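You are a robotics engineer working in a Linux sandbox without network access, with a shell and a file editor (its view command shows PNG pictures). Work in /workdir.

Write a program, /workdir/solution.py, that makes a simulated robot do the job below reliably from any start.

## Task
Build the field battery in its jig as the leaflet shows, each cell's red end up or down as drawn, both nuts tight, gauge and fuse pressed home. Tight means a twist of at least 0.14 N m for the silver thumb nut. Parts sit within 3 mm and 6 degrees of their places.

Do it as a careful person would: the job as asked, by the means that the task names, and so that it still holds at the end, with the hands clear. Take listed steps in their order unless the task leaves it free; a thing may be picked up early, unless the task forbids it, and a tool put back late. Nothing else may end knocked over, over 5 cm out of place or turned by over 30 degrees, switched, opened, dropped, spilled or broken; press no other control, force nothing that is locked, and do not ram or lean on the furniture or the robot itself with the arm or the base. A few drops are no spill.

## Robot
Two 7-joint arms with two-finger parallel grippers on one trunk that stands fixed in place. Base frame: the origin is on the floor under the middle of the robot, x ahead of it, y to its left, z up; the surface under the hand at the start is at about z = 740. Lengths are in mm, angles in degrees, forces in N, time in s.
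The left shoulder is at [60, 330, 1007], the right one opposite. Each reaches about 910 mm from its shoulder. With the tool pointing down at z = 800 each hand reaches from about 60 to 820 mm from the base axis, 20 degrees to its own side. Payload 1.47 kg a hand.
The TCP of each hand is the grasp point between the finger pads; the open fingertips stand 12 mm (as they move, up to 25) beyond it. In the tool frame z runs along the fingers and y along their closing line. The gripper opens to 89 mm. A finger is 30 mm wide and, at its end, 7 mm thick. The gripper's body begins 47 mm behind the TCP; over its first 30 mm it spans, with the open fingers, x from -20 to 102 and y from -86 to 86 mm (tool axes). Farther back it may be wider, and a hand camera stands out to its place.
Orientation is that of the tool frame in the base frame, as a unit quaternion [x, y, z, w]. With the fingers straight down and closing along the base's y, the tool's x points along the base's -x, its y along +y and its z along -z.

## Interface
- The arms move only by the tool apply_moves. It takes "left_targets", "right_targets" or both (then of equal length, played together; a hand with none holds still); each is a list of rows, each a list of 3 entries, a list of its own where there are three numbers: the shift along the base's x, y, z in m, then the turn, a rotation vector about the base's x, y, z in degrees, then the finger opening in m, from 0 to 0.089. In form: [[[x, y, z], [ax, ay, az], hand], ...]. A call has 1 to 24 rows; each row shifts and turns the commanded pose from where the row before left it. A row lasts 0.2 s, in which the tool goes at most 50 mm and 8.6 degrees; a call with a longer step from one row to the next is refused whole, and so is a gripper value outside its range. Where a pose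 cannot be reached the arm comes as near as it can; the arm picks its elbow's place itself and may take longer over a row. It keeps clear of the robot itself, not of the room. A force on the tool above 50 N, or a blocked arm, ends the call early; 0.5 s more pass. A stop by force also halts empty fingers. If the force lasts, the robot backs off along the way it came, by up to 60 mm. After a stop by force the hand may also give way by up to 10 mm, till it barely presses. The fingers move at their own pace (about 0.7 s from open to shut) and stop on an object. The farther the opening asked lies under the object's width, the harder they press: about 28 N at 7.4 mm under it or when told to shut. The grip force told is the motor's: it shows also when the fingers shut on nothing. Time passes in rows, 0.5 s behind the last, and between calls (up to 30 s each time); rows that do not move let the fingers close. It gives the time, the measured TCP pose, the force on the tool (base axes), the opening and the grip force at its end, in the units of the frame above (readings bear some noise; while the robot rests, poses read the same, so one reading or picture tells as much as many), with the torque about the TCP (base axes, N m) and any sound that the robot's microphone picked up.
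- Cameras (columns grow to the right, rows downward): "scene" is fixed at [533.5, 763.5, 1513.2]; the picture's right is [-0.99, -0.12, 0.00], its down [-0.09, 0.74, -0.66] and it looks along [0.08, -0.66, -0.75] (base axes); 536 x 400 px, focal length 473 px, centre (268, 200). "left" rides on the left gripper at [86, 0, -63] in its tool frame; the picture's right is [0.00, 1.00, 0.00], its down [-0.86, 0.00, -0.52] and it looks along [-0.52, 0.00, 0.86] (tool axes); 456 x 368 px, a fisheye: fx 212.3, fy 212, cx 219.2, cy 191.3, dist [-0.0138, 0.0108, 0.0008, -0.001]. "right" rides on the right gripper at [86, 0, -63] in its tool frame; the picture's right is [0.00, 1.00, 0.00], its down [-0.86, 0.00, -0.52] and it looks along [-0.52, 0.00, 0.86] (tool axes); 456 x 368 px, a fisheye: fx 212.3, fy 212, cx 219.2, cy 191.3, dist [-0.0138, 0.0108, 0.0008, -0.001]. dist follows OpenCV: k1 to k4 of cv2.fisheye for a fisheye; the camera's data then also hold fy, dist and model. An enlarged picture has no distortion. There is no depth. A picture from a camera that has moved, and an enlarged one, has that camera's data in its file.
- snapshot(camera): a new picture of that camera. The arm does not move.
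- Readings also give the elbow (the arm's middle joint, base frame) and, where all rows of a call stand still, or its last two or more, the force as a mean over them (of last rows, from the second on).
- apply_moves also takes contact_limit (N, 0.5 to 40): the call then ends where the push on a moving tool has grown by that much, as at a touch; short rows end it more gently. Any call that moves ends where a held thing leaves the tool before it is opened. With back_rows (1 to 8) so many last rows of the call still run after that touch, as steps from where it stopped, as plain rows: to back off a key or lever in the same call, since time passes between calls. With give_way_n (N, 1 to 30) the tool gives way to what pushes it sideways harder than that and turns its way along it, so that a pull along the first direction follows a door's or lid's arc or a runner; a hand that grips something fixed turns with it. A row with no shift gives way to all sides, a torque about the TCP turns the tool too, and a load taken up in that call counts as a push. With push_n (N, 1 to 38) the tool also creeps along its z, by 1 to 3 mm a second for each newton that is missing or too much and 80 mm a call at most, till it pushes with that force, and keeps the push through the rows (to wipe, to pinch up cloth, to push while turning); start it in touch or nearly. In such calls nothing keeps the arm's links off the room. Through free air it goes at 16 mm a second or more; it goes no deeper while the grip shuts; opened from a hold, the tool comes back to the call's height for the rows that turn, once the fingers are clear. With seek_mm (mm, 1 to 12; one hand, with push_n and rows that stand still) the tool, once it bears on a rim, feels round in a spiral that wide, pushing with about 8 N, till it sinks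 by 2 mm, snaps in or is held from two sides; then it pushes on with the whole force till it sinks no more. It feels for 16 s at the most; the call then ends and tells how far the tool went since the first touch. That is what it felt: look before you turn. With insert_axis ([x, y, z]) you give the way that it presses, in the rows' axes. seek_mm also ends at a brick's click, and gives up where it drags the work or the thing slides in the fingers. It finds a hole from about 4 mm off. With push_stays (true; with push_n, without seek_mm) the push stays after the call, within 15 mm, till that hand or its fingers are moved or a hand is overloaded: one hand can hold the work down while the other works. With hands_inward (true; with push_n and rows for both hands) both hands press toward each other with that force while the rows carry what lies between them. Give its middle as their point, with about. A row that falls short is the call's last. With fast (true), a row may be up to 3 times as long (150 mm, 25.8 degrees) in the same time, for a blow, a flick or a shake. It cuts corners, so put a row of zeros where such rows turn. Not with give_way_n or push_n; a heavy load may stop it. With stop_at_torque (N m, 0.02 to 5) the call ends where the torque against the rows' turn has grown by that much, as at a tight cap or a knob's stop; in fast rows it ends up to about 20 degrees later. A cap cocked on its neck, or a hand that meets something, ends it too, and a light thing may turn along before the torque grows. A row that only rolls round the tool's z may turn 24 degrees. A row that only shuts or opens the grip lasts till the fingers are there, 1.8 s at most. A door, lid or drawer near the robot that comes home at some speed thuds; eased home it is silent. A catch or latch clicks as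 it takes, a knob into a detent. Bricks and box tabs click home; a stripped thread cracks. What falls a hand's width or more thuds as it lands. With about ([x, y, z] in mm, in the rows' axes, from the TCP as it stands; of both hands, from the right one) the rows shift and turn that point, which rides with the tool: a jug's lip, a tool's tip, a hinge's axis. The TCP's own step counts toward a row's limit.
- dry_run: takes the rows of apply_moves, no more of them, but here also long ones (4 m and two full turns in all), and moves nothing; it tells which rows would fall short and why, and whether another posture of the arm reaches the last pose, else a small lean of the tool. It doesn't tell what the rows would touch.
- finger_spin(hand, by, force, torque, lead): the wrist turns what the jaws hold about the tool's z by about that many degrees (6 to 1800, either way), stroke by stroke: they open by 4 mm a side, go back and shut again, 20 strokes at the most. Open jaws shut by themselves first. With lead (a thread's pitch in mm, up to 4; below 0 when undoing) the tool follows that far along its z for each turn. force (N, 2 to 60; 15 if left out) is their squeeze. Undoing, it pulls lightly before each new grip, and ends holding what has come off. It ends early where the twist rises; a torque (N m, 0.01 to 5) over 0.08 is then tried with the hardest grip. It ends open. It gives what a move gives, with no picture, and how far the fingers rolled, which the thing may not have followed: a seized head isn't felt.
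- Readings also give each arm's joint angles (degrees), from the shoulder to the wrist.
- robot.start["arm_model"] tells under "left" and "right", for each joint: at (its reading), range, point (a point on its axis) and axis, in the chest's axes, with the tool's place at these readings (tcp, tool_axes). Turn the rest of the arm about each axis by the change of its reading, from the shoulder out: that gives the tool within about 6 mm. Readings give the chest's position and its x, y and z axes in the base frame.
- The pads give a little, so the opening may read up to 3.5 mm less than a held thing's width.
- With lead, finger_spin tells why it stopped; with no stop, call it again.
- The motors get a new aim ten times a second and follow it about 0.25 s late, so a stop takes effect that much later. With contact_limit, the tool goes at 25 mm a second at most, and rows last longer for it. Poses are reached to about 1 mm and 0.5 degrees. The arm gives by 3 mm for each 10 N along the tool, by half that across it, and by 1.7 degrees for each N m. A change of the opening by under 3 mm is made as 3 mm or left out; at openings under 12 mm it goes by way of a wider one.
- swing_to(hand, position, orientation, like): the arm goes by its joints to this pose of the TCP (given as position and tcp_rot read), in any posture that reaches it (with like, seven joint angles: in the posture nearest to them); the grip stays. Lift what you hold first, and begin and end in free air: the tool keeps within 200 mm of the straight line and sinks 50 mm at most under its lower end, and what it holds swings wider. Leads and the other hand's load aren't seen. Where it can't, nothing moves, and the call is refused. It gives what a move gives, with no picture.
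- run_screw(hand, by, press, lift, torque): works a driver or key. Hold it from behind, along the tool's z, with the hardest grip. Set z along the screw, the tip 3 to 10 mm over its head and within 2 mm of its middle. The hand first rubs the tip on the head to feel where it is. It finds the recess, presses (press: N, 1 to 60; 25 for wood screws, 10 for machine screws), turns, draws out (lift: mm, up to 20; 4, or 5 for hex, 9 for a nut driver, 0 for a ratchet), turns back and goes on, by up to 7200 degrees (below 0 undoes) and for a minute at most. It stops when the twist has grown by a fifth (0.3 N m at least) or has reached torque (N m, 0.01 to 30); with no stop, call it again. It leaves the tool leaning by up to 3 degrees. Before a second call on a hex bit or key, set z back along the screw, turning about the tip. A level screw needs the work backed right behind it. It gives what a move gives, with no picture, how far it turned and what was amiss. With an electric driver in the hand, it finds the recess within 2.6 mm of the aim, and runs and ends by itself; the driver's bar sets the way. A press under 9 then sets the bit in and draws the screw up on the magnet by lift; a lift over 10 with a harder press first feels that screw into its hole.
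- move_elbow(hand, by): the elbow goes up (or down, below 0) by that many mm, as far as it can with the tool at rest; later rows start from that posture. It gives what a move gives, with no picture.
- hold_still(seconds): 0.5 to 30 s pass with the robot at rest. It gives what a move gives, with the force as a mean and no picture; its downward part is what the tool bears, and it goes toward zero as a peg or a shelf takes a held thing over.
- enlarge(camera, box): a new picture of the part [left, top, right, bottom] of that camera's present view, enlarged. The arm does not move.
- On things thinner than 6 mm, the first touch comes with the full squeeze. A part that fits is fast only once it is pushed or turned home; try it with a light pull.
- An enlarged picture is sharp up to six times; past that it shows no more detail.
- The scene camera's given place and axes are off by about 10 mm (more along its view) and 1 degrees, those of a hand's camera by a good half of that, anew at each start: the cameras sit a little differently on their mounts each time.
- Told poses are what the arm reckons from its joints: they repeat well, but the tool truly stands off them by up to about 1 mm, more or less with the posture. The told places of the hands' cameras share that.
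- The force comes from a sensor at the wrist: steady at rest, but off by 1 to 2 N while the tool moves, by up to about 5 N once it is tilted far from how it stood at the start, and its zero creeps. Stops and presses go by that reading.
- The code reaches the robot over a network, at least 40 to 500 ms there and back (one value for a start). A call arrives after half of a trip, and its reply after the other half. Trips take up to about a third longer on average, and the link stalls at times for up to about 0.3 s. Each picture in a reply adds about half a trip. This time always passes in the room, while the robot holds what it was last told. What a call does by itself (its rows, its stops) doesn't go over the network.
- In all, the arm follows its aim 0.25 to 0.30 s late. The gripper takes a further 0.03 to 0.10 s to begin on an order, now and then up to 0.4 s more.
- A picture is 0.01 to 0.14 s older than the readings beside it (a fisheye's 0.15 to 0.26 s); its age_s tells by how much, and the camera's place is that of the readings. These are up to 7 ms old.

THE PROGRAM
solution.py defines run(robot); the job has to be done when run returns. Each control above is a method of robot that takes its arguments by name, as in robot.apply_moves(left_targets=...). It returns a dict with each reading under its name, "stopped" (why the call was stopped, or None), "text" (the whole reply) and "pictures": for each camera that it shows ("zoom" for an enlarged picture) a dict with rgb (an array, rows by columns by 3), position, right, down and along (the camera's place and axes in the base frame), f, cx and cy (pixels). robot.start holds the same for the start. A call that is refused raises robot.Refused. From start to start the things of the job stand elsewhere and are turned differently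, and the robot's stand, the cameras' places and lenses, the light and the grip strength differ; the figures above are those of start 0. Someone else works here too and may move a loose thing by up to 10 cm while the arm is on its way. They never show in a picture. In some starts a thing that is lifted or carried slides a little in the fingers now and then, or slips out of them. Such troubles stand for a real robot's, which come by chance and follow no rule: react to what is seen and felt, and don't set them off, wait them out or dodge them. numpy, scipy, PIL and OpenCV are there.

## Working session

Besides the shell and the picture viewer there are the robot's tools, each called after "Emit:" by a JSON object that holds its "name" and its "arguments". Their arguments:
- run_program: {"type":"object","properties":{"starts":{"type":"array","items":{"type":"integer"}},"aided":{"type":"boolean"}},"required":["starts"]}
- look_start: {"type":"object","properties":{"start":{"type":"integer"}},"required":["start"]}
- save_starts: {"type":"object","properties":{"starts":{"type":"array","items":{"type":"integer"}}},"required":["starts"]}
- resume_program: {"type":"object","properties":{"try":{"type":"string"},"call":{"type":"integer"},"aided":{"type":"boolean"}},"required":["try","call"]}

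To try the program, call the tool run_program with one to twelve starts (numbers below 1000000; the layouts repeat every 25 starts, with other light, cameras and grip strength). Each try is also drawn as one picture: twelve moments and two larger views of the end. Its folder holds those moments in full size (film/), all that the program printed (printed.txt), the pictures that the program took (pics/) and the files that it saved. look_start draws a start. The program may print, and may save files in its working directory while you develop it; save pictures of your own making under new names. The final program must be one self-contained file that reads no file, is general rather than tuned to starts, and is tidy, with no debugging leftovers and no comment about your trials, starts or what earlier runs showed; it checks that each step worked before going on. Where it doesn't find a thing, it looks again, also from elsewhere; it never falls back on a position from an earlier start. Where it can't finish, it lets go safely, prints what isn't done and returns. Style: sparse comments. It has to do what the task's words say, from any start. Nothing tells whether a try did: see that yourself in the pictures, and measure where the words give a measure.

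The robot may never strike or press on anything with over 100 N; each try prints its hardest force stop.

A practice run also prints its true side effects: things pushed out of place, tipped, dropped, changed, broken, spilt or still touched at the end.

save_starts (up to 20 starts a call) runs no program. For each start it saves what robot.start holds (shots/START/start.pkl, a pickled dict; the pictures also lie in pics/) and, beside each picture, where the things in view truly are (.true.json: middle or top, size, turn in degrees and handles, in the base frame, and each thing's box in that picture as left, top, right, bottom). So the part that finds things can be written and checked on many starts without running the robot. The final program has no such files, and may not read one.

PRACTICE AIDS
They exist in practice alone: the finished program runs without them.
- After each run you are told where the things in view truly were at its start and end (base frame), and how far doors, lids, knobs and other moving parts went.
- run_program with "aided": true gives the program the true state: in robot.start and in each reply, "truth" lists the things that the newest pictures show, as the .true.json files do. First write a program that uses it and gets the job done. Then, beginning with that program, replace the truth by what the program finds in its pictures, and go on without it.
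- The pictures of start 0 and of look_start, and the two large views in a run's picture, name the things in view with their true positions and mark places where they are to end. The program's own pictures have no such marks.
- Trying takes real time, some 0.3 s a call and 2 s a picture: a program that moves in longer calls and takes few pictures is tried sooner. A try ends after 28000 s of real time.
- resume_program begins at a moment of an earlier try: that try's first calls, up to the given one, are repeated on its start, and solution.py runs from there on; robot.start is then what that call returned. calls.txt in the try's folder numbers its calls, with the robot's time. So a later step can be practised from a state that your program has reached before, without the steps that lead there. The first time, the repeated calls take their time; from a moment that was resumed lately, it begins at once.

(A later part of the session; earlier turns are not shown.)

```bash
cd /workdir && wc -l src/*.py && cat src/a_geom.py src/b_view.py
```

```text
   78 src/a_geom.py
  227 src/b_view.py
  166 src/c_parts.py
  155 src/d_arm.py
  233 src/e_find.py
  177 src/f_plan.py
 1036 total
from functools import cache, cached_property

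import cv2
import numpy as np
from scipy.optimize import least_squares
from scipy.spatial.transform import Rotation

X, Y, Z = np.eye(3)


# ---------------------------------------------------------------- geometry

def rot(v):
    return Rotation.from_rotvec(np.radians(v)).as_matrix()


def rotvec(R):
    return np.degrees(Rotation.from_matrix(R).as_rotvec())


def unit(v):
    v = np.asarray(v, float)
    return v / np.maximum(np.linalg.norm(v, axis=-1, keepdims=True), 1e-9)


def norm(v):
    return float(np.linalg.norm(v))


def wrap(angle, period=360):
    return (angle + period / 2) % period - period / 2


def azimuth(v):
    return float(np.degrees(np.arctan2(v[1], v[0])))


def between(a, b):
    return float(np.degrees(np.arccos(np.clip(unit(a) @ unit(b), -1, 1))))


class Pose:
    def __init__(self, p=(0, 0, 0), R=None):
        self.p = np.array(p, float)
        self.R = np.eye(3) if R is None else np.array(R, float)

    def __matmul__(self, other):
        if isinstance(other, Pose):
            return Pose(self.p + self.R @ other.p, self.R @ other.R)
        return np.asarray(other, float) @ self.R.T + self.p

    @property
    def inv(self):
        return Pose(-self.R.T @ self.p, self.R.T)

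    @property
    def yaw(self):
        return azimuth(self.R[:, 0])

    def shifted(self, d):
        return Pose(self.p + d, self.R)

    def nudged(self, v):
        """Moved by six numbers (mm, degrees) in its own axes."""
        return self @ Pose(v[:3], rot(v[3:6]))

    def __repr__(self):
        return f"{np.round(self.p, 1).tolist()} {np.round(rotvec(self.R), 1).tolist()}"


def flat(x, y, z, yaw=0.0):
    return Pose([x, y, z], rot([0, 0, yaw]))


def tool(p, yaw=0.0, tilt=0.0):
    """Fingers down, camera on the side `yaw`; tilt swings the fingers toward the camera's side."""
    return Pose(p, rot([0, 0, yaw]) @ rot([0, -tilt, 0]) @ np.diag([1.0, -1, -1]))


# ---------------------------------------------------------------- pictures

HUES = {"red": (0, 11, 0.5), "orange": (21, 8, 0.55), "yellow": (49, 9, 0.5), "green": (130, 24, 0.22),
        "teal": (175, 16, 0.3), "blue": (220, 16, 0.3), "pink": (347, 10, 0.22)}


class View:
    """A picture with its camera. `mount` is the camera's own correction to its told place."""

    def __init__(self, pic, told, mount, fingers):
        self.rgb, self.told = pic["rgb"], told
        self.f = np.array([pic["f"], pic.get("fy", pic["f"])], float)
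        self.c = np.array([pic["cx"], pic["cy"]], float) - 0.5
        self.dist = pic["dist"] if pic.get("model") == "fisheye" else None
        self.mount, self.fingers = mount, fingers
        self.grey = np.full(3, 110.0)

    @property
    def pose(self):
        return self.told.nudged(self.mount)

    @cached_property
    def tone(self):
        return cv2.GaussianBlur(np.log(self.rgb.astype(np.float32) + 25), (0, 0), 0.7)

    @cached_property
    def colours(self):
        """How well each pixel fits each colour (0 to 1), judged against the table's grey."""
        rgb = cv2.GaussianBlur(self.rgb.astype(np.float32), (0, 0), 0.8) / self.grey.astype(np.float32)
        hue, sat, val = cv2.split(cv2.cvtColor(rgb, cv2.COLOR_RGB2HSV))

        def above(x, a, b):
            return np.clip((x - a) / (b - a), 0, 1).astype(np.float32)

        maps = {name: above(abs(wrap(hue - h)), spread + 4, spread - 2) * above(sat, s - 0.06, s + 0.06) * above(val, 0.12, 0.22)
                for name, (h, spread, s) in HUES.items()}
        maps["cell"] = np.maximum(maps["red"], maps["teal"])
        maps["grey"] = above(sat, 0.3, 0.15)
        maps["black"] = above(val, 1.3, 0.4) * above(sat * val, 0.25, 0.15)
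        maps["bright"] = above(val, 1.0, 1.5) * above(sat, 0.35, 0.2)
        return maps

    def bend(self, th):
        return 1 + sum(k * th ** (2 * i + 2) for i, k in enumerate(self.dist))

    def project(self, points, pose=None):
        q = (pose or self.pose).inv @ points
        if self.dist is None:
            return self.c + self.f * q[..., :2] / np.maximum(q[..., 2:], 1e-3)
        r = np.maximum(np.linalg.norm(q[..., :2], axis=-1, keepdims=True), 1e-9)
        th = np.arctan2(r, q[..., 2:])
        return self.c + self.f * q[..., :2] * th * self.bend(th) / r

    def ray(self, uv):
        xy = (np.asarray(uv, float) - self.c) / self.f
        z = np.ones(xy.shape[:-1] + (1,))
        if self.dist is not None:
            th = r = np.maximum(np.linalg.norm(xy, axis=-1, keepdims=True), 1e-9)
            for _ in range(5):
                th = r / self.bend(th)
            xy, z = xy * np.sin(th) / r, np.cos(th)
        return unit(np.concatenate([xy, z], -1) @ self.pose.R.T)

    def at_height(self, uv, z):
        d, eye = self.ray(uv), self.pose.p
        return eye + d * (z - eye[2]) / np.minimum(d[..., 2:], -1e-3)

    def inside(self, uv, margin=2):
        h, w = self.rgb.shape[:2]
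        return np.all((uv >= margin) & (uv <= np.array([w, h]) - 1 - margin), -1)

    def unhidden(self, points, covers=()):
        eye, free = self.pose.p, np.ones(len(points), bool)
        for cover in [*covers, *self.fingers]:
            if free.any():
                back = cover.pose.inv
                free[free] = ~cover.kind.shape.hides(back @ points[free], back @ eye)
        return free

    def uncovered(self, covers):
        """A map that is 0 where the covers or the fingers fill the picture."""
        free = np.ones(self.rgb.shape[:2], np.uint8)
        for cover in [*covers, *self.fingers]:
            for solid in cover.kind.shape.solids:
                points = cover.pose @ solid
                points = points[(self.pose.inv @ points)[:, 2] > 15]
                if len(points) > 2:
                    cv2.fillConvexPoly(free, cv2.convexHull(self.project(points).clip(-9999, 9999).astype(np.int32)), 0)
        return free

    def sample(self, image, uv):
        uv = np.asarray(uv, np.float32)
        n = uv.size // 2
        grid = np.resize(uv.reshape(-1, 2), (n // 1024 + 1, 1024, 2))
        out = cv2.remap(image, grid, None, cv2.INTER_LINEAR, borderMode=cv2.BORDER_REPLICATE)
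        return out.reshape((-1,) + image.shape[2:])[:n].reshape(uv.shape[:-1] + image.shape[2:])


class Shape:
    """Edges to look for, and the boxes and upright tubes that hide them."""

    def __init__(self, step=2.0):
        self.step = step
        self.points, self.tangents = np.zeros((0, 3)), np.zeros((0, 3))
        self.boxes, self.tubes, self.barrels = [], [], []

    def add(self, points, tangents):
        self.points = np.r_[self.points, points]
        self.tangents = np.r_[self.tangents, np.broadcast_to(tangents, np.shape(points))]
        return self

    def line(self, a, b):
        a, b = np.array(a, float), np.array(b, float)
        n = max(1, int(norm(b - a) / self.step))
        return self.add(a + (b - a) * ((np.arange(n) + 0.9) / (n + 0.8))[:, None], unit(b - a))

    def rect(self, x, y, z, lx, ly):
        c = [[x + i * lx / 2, y + j * ly / 2, z] for i, j in ((1, 1), (-1, 1), (-1, -1), (1, -1))]
        for k in range(4):
            self.line(c[k - 1], c[k])
        return self

    def circle(self, x, y, z, r):
        n = max(12, int(2 * np.pi * r / self.step))
        a = np.arange(n) * 2 * np.pi / n
        return self.add(np.c_[x + r * np.cos(a), y + r * np.sin(a), z + 0 * a], np.c_[-np.sin(a), np.cos(a), 0 * a])

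    def solid(self, x, y, lx, ly, z0, z1):
        self.boxes.append(([x - lx / 2, y - ly / 2, z0], [x + lx / 2, y + ly / 2, z1]))
        return self

    def box(self, x, y, lx, ly, z0, z1, foot=True):
        self.rect(x, y, z1, lx, ly).solid(x, y, lx, ly, z0, z1)
        if foot:
            self.rect(x, y, z0, lx, ly)
        for i in (-0.5, 0.5):
            for j in (-0.5, 0.5):
                self.line([x + i * lx, y + j * ly, z0], [x + i * lx, y + j * ly, z1])
        return self

    def tube(self, x, y, r, z0, z1, bore=0.0, sides=True):
        self.tubes.append((x, y, r, z0, z1, bore))
        if sides:
            self.barrels.append((x, y, r, z0, z1))
        return self

    def edges(self, eye):
        """Edge points and tangents, with the outlines of round parts as seen from `eye`."""
        P, T = [self.points], [self.tangents]
        for x, y, r, z0, z1 in self.barrels:
            d = eye[:2] - [x, y]
            n = max(1, int((z1 - z0) / self.step))
            z = z0 + (z1 - z0) * (np.arange(n) + 0.9) / (n + 0.8)
            for sign in (-1, 1):
                a = np.arctan2(d[1], d[0]) + sign * np.arccos(min(1.0, r / max(norm(d), 1e-6)))
                P.append(np.c_[x + r * np.cos(a) + 0 * z, y + r * np.sin(a) + 0 * z, z])
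                T.append(np.tile(Z, (n, 1)))
        return np.concatenate(P), np.concatenate(T)

    @cached_property
    def solids(self):
        """Points spread over each solid part."""
        def span(a, b):
            return np.linspace(a, b, int((b - a) / max(5.0, 1.5 * self.step)) + 2)

        parts = [np.stack(np.meshgrid(*map(span, lo, hi)), -1).reshape(-1, 3) for lo, hi in self.boxes]
        for x, y, r, z0, z1, _ in self.tubes:
            a, z = np.meshgrid(np.arange(16) * np.pi / 8, span(z0, z1))
            parts.append(np.stack([x + r * np.cos(a), y + r * np.sin(a), z], -1).reshape(-1, 3))
        return parts

    def hides(self, P, eye, shrink=0.15):
        d = eye - P
        d = np.where(abs(d) < 1e-6, 1e-6, d)
        hidden = np.zeros(len(P), bool)
        for lo, hi in self.boxes:
            a, b = (np.array(lo) + shrink - P) / d, (np.array(hi) - shrink - P) / d
            hidden |= np.minimum(a, b).max(1).clip(0) < np.maximum(a, b).min(1).clip(None, 1)
        for x, y, r, z0, z1, bore in self.tubes:
            a, b = (z0 + shrink - P[:, 2]) / d[:, 2], (z1 - shrink - P[:, 2]) / d[:, 2]
            t0, t1 = np.minimum(a, b).clip(0), np.maximum(a, b).clip(None, 1)
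            o, e = P[:, :2] - [x, y], d[:, :2]
            tn = np.clip(-(o * e).sum(1) / (e * e).sum(1), t0, np.maximum(t0, t1))
            near, r0, r1 = (np.linalg.norm(o + e * t[:, None], axis=1) for t in (tn, t0, t1))
            hidden |= (t0 < t1) & (near < r - shrink) & (np.maximum(r0, r1) > bore + shrink * (bore > 0))
        return hidden


def visible_edges(view, thing, covers=()):
    """The thing's edge points that the view can see, with their pixels and picture normals."""
    cam, shape, pose = view.pose, thing.kind.shape, thing.pose
    eye = pose.inv @ cam.p
    P, T = shape.edges(eye)
    world = pose @ P
    uv = view.project(world, cam)
    along = view.project(pose @ (P + 0.1 * T), cam) - uv
    length = np.linalg.norm(along, axis=1)
    depth = (cam.inv @ world)[:, 2]
    ok = view.inside(uv, 3) & (depth > 20) & (length > 0.03 * view.f[0] / np.linalg.norm(world - cam.p, axis=1))
    ok[ok] = ~shape.hides(P[ok], eye)
    ok[ok] = view.unhidden(world[ok], [c for c in covers if c is not thing])
    along = unit(along[ok])
    return P[ok], uv[ok], np.c_[-along[:, 1], along[:, 0]]


def edge_profile(view, uv, normal, reach):
    """Edge strength along each normal, in half pixels from -reach to reach."""
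    s = np.arange(-2 * reach - 2, 2 * reach + 3) / 2
    side = np.c_[normal[:, 1], -normal[:, 0]]
    line = uv[:, None] + normal[:, None] * s[:, None]
    tone = sum(view.sample(view.tone, line + k * side[:, None]) for k in (-1.5, 0, 1.5)) / 3
    return s[1:-1], np.linalg.norm(tone[:, 2:] - tone[:, :-2], axis=-1)


def match_edges(view, uv, normal, reach, least=0.02):
    """Offset of the likeliest edge from each pixel, and a weight (0 where there is none)."""
    s, g = edge_profile(view, uv, normal, reach)
    mid = g[:, 1:-1]
    peak = (mid >= g[:, :-2]) & (mid > g[:, 2:]) & (mid > least)
    merit = np.where(peak, np.sqrt(mid) * np.exp(-0.5 * (s[1:-1] / (0.6 * reach)) ** 2), 0)
    k, i = merit.argmax(1), np.arange(len(uv))
    a, b, c = g[i, k], g[i, k + 1], g[i, k + 2]
    offset = s[k + 1] + 0.25 * (a - c) / np.minimum(a - 2 * b + c, -1e-6)
    found = merit[i, k] > 0
    return np.where(found, offset, 0), np.where(found, np.minimum(1, b / 0.1), 0)
```

```bash
cd /workdir && cat src/c_parts.py src/d_arm.py
```

```text
# ---------------------------------------------------------------- the parts

TABLE = 740.0
STUD = 86.0
CUPS = [(36.0 * i, 31.0 * j) for i in (-1.5, -0.5, 0.5, 1.5) for j in (0.5, -0.5)]
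UPRIGHT, OVERTURNED = np.eye(3), rot([180, 0, 0])
ON_SIDE, ON_END = rot([90, 0, 0]), rot([0, 90, 0])


class Kind:
    """A part in its own axes: z up and from 0, as it sits in the battery (a cell with its red end up)."""

    def __init__(self, name, shape, size, colour=None, turns=2, marks=(), rests=(UPRIGHT,), patch=None):
        self.name, self.shape, self.size, self.colour = name, shape, np.array(size, float), colour
        self.turns, self.marks, self.rests = turns, marks, rests
        self.middle = Z * size[2] / 2
        self.patch = np.array(patch or (self.middle, size), float)
        self.low, self.high = (np.array([f(s, 0) for s in shape.solids]) for f in (np.min, np.max))
        self.cloud = np.concatenate(shape.solids)

    def resting(self, rest, x, y, yaw, level=TABLE):
        R = rot([0, 0, yaw]) @ rest
        return Pose(np.array([x, y, level + abs(R[2]) @ self.size / 2]) - R @ self.middle, R)

    def likenesses(self):
        return [flat(0, 0, 0, 360 * i / self.turns) for i in range(self.turns)]


def jig_kind():
    s = Shape().rect(0, 0, 7.1, 199, 61).rect(0, 0, 7.1, 226, 84).solid(0, 0, 226, 84, 0, 7)
    for x, y in CUPS:
        s.circle(x, y, 21, 13.1).circle(x, y, 21, 9.35).circle(x, y, 8.3, 6.25).tube(x, y, 13.1, 8, 21, 9.35, False)
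    for x in (-STUD, STUD):
        s.tube(x, 0, 6.85, 8, 59).circle(x, 0, 59, 6.85).tube(x, 0, 2.45, 59, 108).circle(x, 0, 108, 2.0)
    return Kind("jig", s, (226, 84, 21), marks=[((-86, -20, 16), "yellow")])


def cell_kind():
    s = Shape(1.5).tube(0, 0, 9, 0, 64).circle(0, 0, 52, 9)
    s.circle(0, 0, 63.9, 8.8).circle(0, 0, 64.1, 4.5).circle(0, 0, 0.1, 8.8).circle(0, 0, 0, 6.8)
    marks = []
    for d in (X, Y, -X, -Y):
        marks += [(6.7 * d + 64.1 * Z, "red"), (9.1 * d + 58 * Z, "red"), (3 * d - 0.1 * Z, "grey")]
        marks += [(9.1 * d + z * Z, "teal") for z in (8, 25, 42)]
    return Kind("cell", s, (18, 18, 65), "cell", 24, marks, (UPRIGHT, OVERTURNED, ON_END))


def frame_kind():
    s = Shape().solid(0, 0, 158, 58, 0, 6)
    for x, y in CUPS:
        s.circle(x, y, 13.2, 13.3).circle(x, y, 13.2, 9.45)
    for x in (-STUD, STUD):
        s.circle(x, 0, 13.2, 2.7).circle(x, 0, 13.2, 8.4).tube(x, 0, 8.4, 0, 13.2, 2.7, False)
    for x, size in ((-54, 28), (54, 28), (0, 64)):
        s.rect(x, 0, 18, size, 58).rect(x, 0, 18, size - 4, 54)
        for j in (-1, 1):
            s.solid(x, j * 28, size, 2, 0, 18).solid(x + j * (size / 2 - 1), 0, 2, 58, 0, 18)
    return Kind("frame", s, (160, 58, 18), "orange")


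def block_kind(colour, length):
    s, size = Shape(1.5).box(0, 0, length, 52, 0, 14), (length, 52, 14)
    marks = [((x, y, 14), colour) for x in (-7, 7) for y in (-16, 16)] + [((0, y, 14), "bright") for y in (-3, 3) if length < 30]
    if colour == "black":
        return Kind("black block", s, size, "bright", 2, marks, patch=((0, 0, 14), (10, 5, 0)))
    return Kind(colour + " block", s, size, colour, 2, marks)


def lid_kind():
    s = Shape().box(0, 0, 196, 44, 0, 9.1).box(-36, 0, 18.2, 6.1, 9.1, 17.1)
    for j in (-1, 1):
        s.circle(j * STUD, 0, 9.1, 2.9).box(22, 8 * j, 27.4, 6.1, 9.1, 17.8)
    marks = [((x, y, 17.2), "red") for x in (-42, -36, -30) for y in (-2, 2)]
    return Kind("lid", s, (196, 44, 9.1), "red", 1, marks, patch=((-36, 0, 13), (19, 9, 8)))


def nut_kind():
    s = Shape(1.0).tube(0, 0, 10.7, 0, 12, 2.35)
    for z in (0, 12):
        s.circle(0, 0, z, 10.7).circle(0, 0, z, 2.35)
    return Kind("nut", s, (21.4, 21.4, 12), "bright", 24, [((0, 0, z), "black") for z in (0, 12)])


def gauge_kind():
    s = Shape(1.0).box(0, 0, 40, 26, 6.5, 18.5).rect(-5, 0, 18.7, 25, 12.4).circle(14.2, 0, 19.4, 3.1)
    s.solid(0, 8, 22, 2, 0, 6.5).solid(0, -8, 22, 2, 0, 6.5)
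    return Kind("gauge", s, (40, 26, 18.5), "green", 1, [((14.2, 0, 19.4), "bright")])


def fuse_kind():
    s = Shape(1.0).box(0, 0, 19, 6, 7, 20)
    for x in (-4.7, 4.7):
        s.solid(x, 0, 5.5, 0.8, 0, 7).line([x - 2.75, 0, 0], [x + 2.75, 0, 0])
        s.line([x - 2.75, 0, 0], [x - 2.75, 0, 7]).line([x + 2.75, 0, 0], [x + 2.75, 0, 7])
    marks = [((x, y, z), "yellow") for x in (-6, 6) for y in (-3, 3) for z in (10, 17)]
    marks += [((x, y, 2), "grey") for x in (-4.7, 4.7) for y in (-0.5, 0.5)]
    return Kind("fuse", s, (19, 6, 20), "yellow", 2, marks, (ON_SIDE,), ((0, 0, 13.5), (19, 6, 13)))


def rack_kind():
    s = Shape().box(0, 0, 83, 155, 0, 6)
    for x in (-24, 24):
        for y in (-60, -20, 20, 60):
            s.circle(x, y, 21, 13).circle(x, y, 21, 10.5).tube(x, y, 13, 6, 21, 10.5, False)
    return Kind("rack", s, (83, 155, 6), "bright")


def tray_kind():
    s = Shape().box(0, 0, 60, 100, 0, 4).box(0, 25, 33, 29, 4, 12).box(0, -29, 25, 13, 4, 12)
    return Kind("tray", s, (60, 100, 4), "pink", 1)


JIG, CELL, FRAME, LID, NUT = jig_kind(), cell_kind(), frame_kind(), lid_kind(), nut_kind()
RED, BLUE, BLACK = block_kind("red", 23), block_kind("blue", 59), block_kind("black", 23)
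GAUGE, FUSE, RACK, TRAY = gauge_kind(), fuse_kind(), rack_kind(), tray_kind()
LEAFLET = Kind("leaflet", Shape(8.0).box(0, 1, 420, 2, 0, 297), (420, 2, 297))
COUNTS = {FRAME: 1, LID: 1, BLUE: 1, RED: 1, GAUGE: 1, FUSE: 1, CELL: 8, BLACK: 1, NUT: 2}


class Thing:
    def __init__(self, kind, pose):
        self.kind, self.pose = kind, pose

    @property
    def middle(self):
        return self.pose @ self.kind.middle

    @property
    def extent(self):
        return abs(self.pose.R) @ self.kind.size

    @property
    def cloud(self):
        return self.pose @ self.kind.cloud

    @property
    def bottom(self):
        k = self.kind
        return self.pose.p[2] + np.minimum(k.low * self.pose.R[2], k.high * self.pose.R[2]).sum(1).min()

    def gap(self, points, far=25.0):
        """Distance from this thing's boxes to the nearest of the points."""
        low, high, p = self.kind.low, self.kind.high, self.pose.inv @ points
        p = p[np.all((p > low.min(0) - far) & (p < high.max(0) + far), 1), None]
        return min(far, np.sqrt((np.maximum(low - p, p - high).clip(0) ** 2).sum(-1).min(initial=far ** 2)))


def tip_depth(opening):
    """How far the fingertips stand beyond the TCP."""
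    return np.sqrt(3600 - (opening / 2 - 7) ** 2) - 35


@cache
def hand_kind(opening, whole=True):
    """The gripper (if whole, with its camera and the wrist) as boxes in the tool's axes."""
    s, w, t = Shape(5.0), opening / 2, tip_depth(opening)
    for j in (-1, 1):
        s.solid(0, j * (w + 3.5), 32, 7, t - 40, t).solid(0, j * (w + 10), 18, 7, t - 46, t - 6)
        s.solid(0, j * (w + 13), 28, 14, t - 56, t - 38).solid(0, j * (w + 24), 28, 22, t - 64, t - 47)
        s.solid(0, j * (w + 32), 28, 28, t - 84, t - 57)
    s.solid(0, 0, 52, 104, -70, -44)
    if whole:
        s.solid(0, 0, 74, 108, -150, -70).solid(-44, 0, 28, 60, -120, -80).solid(0, 0, 92, 92, -290, -150)
        s.solid(94, 0, 40, 44, -92, -58).solid(60, 0, 60, 24, -135, -85)
    return Kind("hand", s, (0, 0, 0))

# ---------------------------------------------------------------- the arms

OPEN = 89.0
REACH = 642.0
CAMERA = Pose([86.2, 0, -63.1], rot([0, -31.1, 0]) @ rot([0, 0, 90]))


class Trouble(Exception):
    pass


class Link:
    """Passes calls to the robot and keeps the newest readings."""

    def __init__(self, robot):
        self.robot, self.state = robot, dict(robot.start)

    def call(self, name, **arguments):
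        try:
            reply = getattr(self.robot, name)(**arguments)
        except self.robot.Refused as refusal:
            raise Trouble(f"{name} was refused: {refusal}")
        if "left_position" in reply:
            self.state = reply
        return reply


class Arm:
    def __init__(self, link, side):
        self.link, self.side = link, side
        self.sign = 1 if side == "left" else -1
        start = link.robot.start
        model = start["arm_model"][side]
        chest = Pose(start["chest position"], Rotation.from_matrix(np.array(start["chest axes"]).T).as_matrix())
        self.q_ref = np.array(model["at"])
        self.low, self.high = np.array(model["range"]).T
        self.points, self.axes = chest @ model["point"], unit(np.array(model["axis"]) @ chest.R.T)
        self.tcp_ref = chest @ Pose(model["tcp"], Rotation.from_matrix(np.array(model["tool_axes"]).T).as_matrix())
        self.shoulder = self.points[0]
        self.mount, self.lens = np.zeros(6), start["pictures"][side]
        self.opening = OPEN
        self.load, self.hold = None, None

    def reading(self, name):
        return np.array(self.link.state[f"{self.side}_{name}"], float)

    @property
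    def pose(self):
        return Pose(self.reading("position"), Rotation.from_quat(self.reading("tcp_rot")).as_matrix())

    @property
    def width(self):
        return float(self.reading("gripper_width"))

    @property
    def force(self):
        return self.reading("wrist_force")

    def forward(self, q):
        turns = Rotation.from_rotvec(self.axes * np.radians(q - self.q_ref)[:, None]).as_matrix()
        R, t, points, axes = np.eye(3), np.zeros(3), np.empty((7, 3)), np.empty((7, 3))
        for i in range(7):
            points[i], axes[i] = R @ self.points[i] + t, R @ self.axes[i]
            t = t + R @ (self.points[i] - turns[i] @ self.points[i])
            R = R @ turns[i]
        return Pose(t, R) @ self.tcp_ref, points, axes

    def stretch(self, pose):
        """Least distance from the shoulder to the wrist's centre; the arm is straight at 649."""
        s = pose.inv @ self.shoulder + [0, 0, 247]
        return float(np.hypot(np.hypot(s[0], s[1]) - 76, s[2]))

    def attitude(self, pose):
        """The tool's lean from the vertical (a rotation vector), and its twist from camera-outward."""
        lean = unit(np.cross(-Z, pose.R[:, 2])) * between(-Z, pose.R[:, 2])
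        return lean, wrap(azimuth(rot(-lean) @ pose.R[:, 0]) - azimuth(pose.p - self.shoulder))

    def within_reach(self, pose):
        return 230 < self.stretch(pose) < REACH and abs(self.attitude(pose)[1]) < 160

    def posture(self, pose):
        """Joint angles with the elbow up that reach the pose, or None."""
        heading = azimuth(pose.p - 247 * pose.R[:, 2] - self.shoulder)
        lean = np.degrees(np.arcsin(np.clip(pose.R[:, 2] @ rot([0, 0, heading]) @ X, -1, 1)))
        liked = np.array([-self.sign * heading, 20, 0, 95, 0, 65 - lean, self.sign * self.attitude(pose)[1]])
        q = liked.copy()
        for i in range(40):
            now, points, axes = self.forward(q)
            error = np.r_[(pose.p - now.p) / 300, np.radians(rotvec(pose.R @ now.R.T))]
            if i > 8 and norm(error) < 1e-3:
                return q
            J = np.r_[np.cross(axes, now.p - points).T / 300, axes.T]
            Ji = J.T @ np.linalg.inv(J @ J.T + 1e-4 * np.eye(6))
            step = np.degrees(Ji @ error) + (i < 8) * 0.4 * (np.eye(7) - Ji @ J) @ (liked - q)
            q = np.clip(q + step * min(1, 25 / max(abs(step).max(), 1e-9)), self.low + 10, self.high - 10)
        return None

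    def glide(self, a, b):
        """Poses on the way from a to b that never wind the wrist past its end."""
        (lean_a, twist_a), (lean_b, twist_b) = self.attitude(a), self.attitude(b)
        head_a, head_b = azimuth(a.p - self.shoulder), azimuth(b.p - self.shoulder)
        turn = twist_b - twist_a + wrap(head_b - head_a)
        n = int(max(norm(b.p - a.p) / 40, np.hypot(norm(lean_b - lean_a), turn) / 7.5)) + 1
        return [Pose(a.p + s * (b.p - a.p), rot(lean_a + s * (lean_b - lean_a)) @ tool(a.p, head_a + twist_a + s * turn).R)
                for s in np.arange(1, n + 1) / n]

    def rows(self, path, step=45.0, turn=8.4):
        rows, at = [], self.pose
        for goal in path:
            d, w = goal.p - at.p, rotvec(goal.R @ at.R.T)
            n = int(max(norm(d) / step, norm(w) / turn)) + 1
            rows += [[(d / n / 1000).tolist(), (w / n).tolist(), self.opening / 1000]] * n
            at = goal
        return rows

    def still(self, n):
        return [[[0, 0, 0], [0, 0, 0], self.opening / 1000]] * n

    def play(self, rows, **options):
        for i in range(0, len(rows), 24):
            reply = self.link.call("apply_moves", **{self.side + "_targets": rows[i:i + 24]}, **options)
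            if reply["stopped"]:
                break
        return reply

    def move(self, *path, step=45.0, rest=0, **options):
        return self.play(self.rows(path, step) + self.still(rest), **options)

    def at(self, pose, within=3.0):
        return norm(self.pose.p - pose.p) < within and norm(rotvec(self.pose.R @ pose.R.T)) < within

    def grip(self, opening):
        self.opening = float(np.clip(opening, 0, OPEN))
        return self.play(self.still(1))

    def swing(self, pose):
        q = self.posture(pose)
        like = {} if q is None else {"like": q.tolist()}
        return self.link.call("swing_to", hand=self.side, position=pose.p.tolist(),
                              orientation=Rotation.from_matrix(pose.R).as_quat().tolist(), **like)

    def view(self, picture):
        return View(picture, self.pose @ CAMERA, self.mount, [Thing(hand_kind(round(self.width + 1), False), self.pose)])

    def snapshot(self):
        return self.view(self.link.call("snapshot", camera=self.side)["pictures"][self.side])

    def zoom(self, points, margin=6):
        """An enlarged picture that holds these points as far as the camera sees them."""
        h, w = self.lens["rgb"].shape[:2]
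        uv = np.clip(self.view(self.lens).project(np.atleast_2d(points)), 20, [w - 20, h - 20])
        middle, half = (uv.min(0) + uv.max(0)) / 2, np.maximum((uv.max(0) - uv.min(0)) / 2 + margin, 35)
        box = np.clip(np.r_[middle - half, middle + half], 0, [w, h, w, h])
        return self.view(self.link.call("enlarge", camera=self.side, box=[int(round(b)) for b in box])["pictures"]["zoom"])
```

```bash
cd /workdir && cat src/e_find.py
```

```text
# ---------------------------------------------------------------- finding things

ON_TABLE = (20, 20, 0, 0, 0, 20)
BENCH = ((-490, 350), (-300, 240))


def settle(views, thing, slack=ON_TABLE, reaches=(6, 4, 3, 2, 2), covers=(), axes=UPRIGHT, mount=None):
    """Fit the thing's pose (and a camera's mount) to the edges in the views.

    `slack` is how far it may be off along and about `axes`, in mm and degrees.
    """
    start, pivot = thing.pose, Pose(thing.middle, axes)
    scale = np.r_[slack, [] if mount is None else [10, 10, 10, 0.7, 0.7, 0.7]]
    x = np.r_[np.zeros(6), [] if mount is None else mount / scale[6:]]
    free = np.flatnonzero(scale)

    def place(x):
        thing.pose = pivot.nudged(x[:6] * scale[:6]) @ pivot.inv @ start
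        if mount is not None:
            mount[:] = x[6:] * scale[6:]

    for reach in reaches:
        matches, weights = [], []
        for view in views:
            P, uv, normal = visible_edges(view, thing, covers)
            if len(P):
                offset, weight = match_edges(view, uv, normal, reach)
                matches.append((view, P, uv + normal * offset[:, None], normal))
                weights.append(weight)
        if not matches:
            break

        def misfit(x):
            place(x)
            return np.concatenate([((v.project(thing.pose @ P) - uv) * n).sum(1) for v, P, uv, n in matches])

        e, step = misfit(x), np.zeros(len(free))
        J = np.array([(misfit(x + 1e-3 * np.eye(len(x))[i]) - e) / 1e-3 for i in free]).T
        for _ in range(6):
            w = 0.3 * np.concatenate(weights) / (1 + ((e + J @ step) / (0.3 * reach)) ** 2)
            step = -np.linalg.solve(J.T @ (J * w[:, None]) + np.eye(len(free)), J.T @ (w * e) + x[free])
        x[free] += step
        place(x)
    return thing


def agreement(views, thing, covers=(), within=1.0):
    """The share of the thing's visible edges that the pictures show."""
    hits = [[0.0] * 5]
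    for view in views:
        P, uv, normal = visible_edges(view, thing, covers)
        if len(P):
            offset, weight = match_edges(view, uv, normal, 3)
            hits.append((abs(offset) < within) * np.clip(2.5 * weight, 0, 1))
    return float(np.mean(np.concatenate(hits)))


def markings(views, thing, covers=()):
    """How well the thing's coloured marks show where they should."""
    shown = []
    for view in views:
        for point, colour in thing.kind.marks:
            p = thing.pose @ [point]
            uv = view.project(p)
            if view.inside(uv)[0] and view.unhidden(p, [thing, *covers])[0]:
                shown.append(view.sample(view.colours[colour], uv)[0])
    return float(np.mean(shown)) if shown else 0.5


def grid(x, y, z, cell):
    return np.stack(np.meshgrid(np.arange(*x, cell), np.arange(*y, cell), [z], indexing="ij"), -1)[:, :, 0]


def outline(lx, ly, yaw, cell, rounded=False):
    """A small map of the distance outside a rectangle or circle, and of the side (0 to 3) each point is on."""
    s = np.arange(-(n := int(np.hypot(lx, ly) / 2 / cell + 20 / cell)), n + 1) * cell
    p = np.stack(np.meshgrid(s, s, indexing="ij"), -1) @ rot([0, 0, yaw])[:2, :2]
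    dx, dy = abs(p[..., 0]) - lx / 2, abs(p[..., 1]) - ly / 2
    side = np.where(dx > dy, p[..., 0] > 0, 2 + (p[..., 1] > 0))
    return np.linalg.norm(p, axis=-1) - lx / 2 if rounded else np.maximum(dx, dy), side


def mean_over(image, mask):
    return cv2.filter2D(image, -1, mask.astype(np.float32) / mask.sum(), borderType=cv2.BORDER_CONSTANT)


def spot_jig(view, near=(600, 0), half=650, cell=3.0):
    """The wooden ring round a dark middle, with a score."""
    places = grid((near[0] - half, near[0] + half), (near[1] - half, near[1] + half), TABLE + 7, cell)
    uv = view.project(places)
    rgb = view.sample(view.rgb, uv).astype(np.float32) * view.inside(uv)[..., None]
    warm = np.log((rgb[..., 0] + 15) / (rgb[..., 2] + 15)).clip(-0.3, 0.8)
    found = []
    for yaw in range(-180, 0, 3):
        d, side = outline(212, 72, yaw, cell)
        ring = np.minimum(*(mean_over(warm, (abs(d) < 4) & (side == i)) for i in (2, 3)))
        score = ring - np.maximum(mean_over(warm, d < -9), mean_over(warm, abs(d - 14) < 4))
        k = np.unravel_index(score.argmax(), score.shape)
        found.append((float(score[k]), flat(*places[k][:2], TABLE, yaw)))
    return max(found, key=lambda f: f[0])


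def take_grey(view, jig):
    """Set the view's white balance from the bare table in it."""
    uv = view.project(jig @ grid((-480, 310), (-280, 120), 0, 5.0)).reshape(-1, 2)
    rgb = view.sample(view.rgb, uv[view.inside(uv)]).astype(float) + 1
    plain = (rgb.max(1) < 1.45 * rgb.min(1)) & (rgb.min(1) > 35)
    if plain.sum() > 20:
        view.grey = np.median(rgb[plain], axis=0)
    return view


def spot_leaflet(views, jig):
    """The pale sheet that leans behind the jig."""
    x, y = np.meshgrid(np.arange(-260, 261, 10), np.arange(70, 280, 5))
    places = np.stack([x, y, 0 * x], -1).reshape(-1, 1, 3)
    along = np.linspace(-200, 200, 14)
    inner = [[a, 0, 6] for a in along] + [[a, 0, h] for a in (-204, 204) for h in (20, 50, 80)]
    outer = [[a, -8, 0] for a in along] + [[a, 0, h] for a in (-222, 222) for h in (20, 50, 80)]
    found = []
    for yaw in range(-40, 41, 2):
        R, score = rot([0, 0, yaw]) @ rot([-30, 0, 0]), 0
        for view in views:
            a, b = (view.project(jig @ (places + np.array(p) @ R.T)) for p in (inner, outer))
            step = view.sample(view.colours["bright"], a) - view.sample(view.colours["bright"], b)
            score = score + (step * view.inside(a) * view.inside(b)).mean(1)
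        found.append((score.max(), jig @ Pose(places[score.argmax(), 0], R)))
    return Thing(LEAFLET, max(found, key=lambda f: f[0])[1])


def colour_plan(views, colour, places, heights, covers):
    """How much of the colour shows over each place; tall things count most where seen from the side."""
    total, count = 0, 1e-6
    for view in views:
        free = view.uncovered(covers)
        for h in heights:
            p = places + Z * h
            uv, ray = view.project(p), p - view.pose.p
            weight = view.inside(uv) * view.sample(free, uv) * (ray @ view.pose.R[:, 2] > 20)
            distance = np.linalg.norm(ray, axis=-1)
            if len(heights) > 1:
                weight = weight * (view.f[0] / distance) ** 2 * np.clip(np.hypot(*ray.T[:2]).T / distance - 0.25, 0.01, 0.3)
            else:
                weight = weight * (view.f[0] * ray[..., 2] / distance ** 2) ** 4
            total, count = total + weight * view.sample(view.colours[colour], uv), count + weight
    return np.where(count > 2e-6, total / count, 0.35 * (colour == "black")).astype(np.float32)


def candidates(views, kind, rest, region, covers, taken, most, cell=2.0):
    """Poses in which the kind's colour fills the outline of its coloured patch, with scores."""
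    frame, xs, ys = region
    places = frame @ grid(xs, ys, 0, cell)
    lx, ly, lz = abs(rest) @ kind.patch[1]
    level = (kind.resting(rest, 0, 0, 0, 0) @ kind.patch[0])[2]
    rounded = kind.turns > 2 and abs(rest[2, 2]) > 0.5
    plan = colour_plan(views, kind.colour, places, np.linspace(6, lz - 4, 6) if lz > 40 else [level + 0.3 * lz], covers)
    yaws, scores = [0] if rounded else np.arange(0, 180, 4 if lx > 100 else 10), []
    for yaw in yaws:
        d, side = outline(lx, ly, yaw, cell, rounded)
        round_it = np.sort([mean_over(plan, (abs(d - 6) < 2.5) & (side == i)) for i in range(4)], 0)
        scores.append(mean_over(plan, d < -1) - (round_it[2] + round_it[3]) / 2)
    score, turn = np.max(scores, 0), np.argmax(scores, 0)
    found = []
    while len(found) < most and score.max() > 0.04:
        k = np.unravel_index(score.argmax(), score.shape)
        pose = kind.resting(rest, 0, 0, frame.yaw + yaws[turn[k]])
        pose = pose.shifted((places[k] - pose @ kind.patch[0]) * [1, 1, 0])
        if not any(overlap(Thing(kind, pose), other) for other in taken):
            found.append((float(score[k]), pose))
        score[np.linalg.norm(places - places[k], axis=-1) < min(20, 0.5 * min(lx, ly) + 7)] = 0
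    return found


def sweep(view, thing, turns, span, covers=()):
    """Turn and shift the thing over the table to where its edges are strongest."""
    pivot, start, best = Pose(thing.pose @ thing.kind.patch[0]), thing.pose, (-1, thing.pose)
    step = max(1.5 * norm(view.pose.p - pivot.p) / view.f[0], span / 7)
    shifts = grid((-span, span + 0.01), (-span, span + 0.01), 0, step).reshape(-1, 1, 3)
    for turn in turns:
        thing.pose = pivot.nudged([0, 0, 0, 0, 0, turn]) @ pivot.inv @ start
        P, _, normal = visible_edges(view, thing, covers)
        if len(P) > 5:
            some = slice(None, None, len(P) // 150 + 1)
            uv, across = view.project(thing.pose @ P[some] + shifts), normal[some] * step * view.f[0] / norm(view.pose.p - pivot.p)
            change = view.sample(view.tone, uv + across) - view.sample(view.tone, uv - across)
            strength = np.sqrt(np.minimum(np.linalg.norm(change, axis=-1), 0.5)).mean(1)
            if strength.max() > best[0]:
                best = (strength.max(), thing.pose.shifted(shifts[strength.argmax(), 0]))
    thing.pose = best[1]
    return thing


def seeing(views, point, most=3):
    """The sharpest views of this point, one from each standpoint."""
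    good = []
    for v in sorted(views, key=lambda v: norm(v.pose.p - point) / v.f[0]):
        fresh = all(norm(v.told.p - other.told.p) > 20 for other in good)
        if fresh and v.inside(v.project(point), 15) and (v.pose.inv @ point)[2] > 20 and v.unhidden(point[None])[0]:
            good.append(v)
    return good[:most]


def find(views, kind, region, covers, most=1, taken=()):
    """Up to `most` things of this kind, the surest first."""
    found = []
    for rest in kind.rests:
        for score, pose in candidates(views, kind, rest, region, covers, taken, 2 * most + (8 if kind is BLACK else 3)):
            shown = seeing(views, pose @ kind.middle)
            if not shown:
                continue
            rounded = kind.turns > 2 and rest is not ON_END
            turns = [0] if rounded else np.arange(-30, 31, 1.5) if kind in (LID, BLACK) else np.arange(-10, 11, 2.5)
            for half in (0, 180) if kind.turns == 1 or abs(rest[2, 2]) < 0.5 else (0,):
                thing = sweep(shown[0], Thing(kind, pose), np.add(turns, half), 7 if kind in (CELL, BLACK) else 4, covers)
                settle(shown[:1], thing, (5, 5, 0.3 if kind.size[0] > 100 else 1.5, 0, 0, 5), (4, 3, 2), covers)
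                fit, marks = agreement(shown[:1], thing, covers, 1.3), markings(shown[:2], thing, covers)
                found.append((fit + score + 0.5 * marks, fit, thing, score, marks))
    things = []
    for sure, fit, thing, score, marks in sorted(found, key=lambda f: -f[0]):
        if len(things) < most and not any(overlap(thing, other) for other in [*things, *taken]):
            thing.dbg = (round(sure, 2), round(fit, 2), round(score, 2), round(marks, 2))
            things.append(thing)
    return things


def overlap(a, b):
    """Whether the middle of either lies over the other."""
    def over(a, b):
        p = b.pose.inv @ np.r_[a.middle[:2], b.middle[2]] - b.kind.middle
        return np.all(abs(p) < b.kind.size / 2 + 4)

    return over(a, b) or over(b, a)
```

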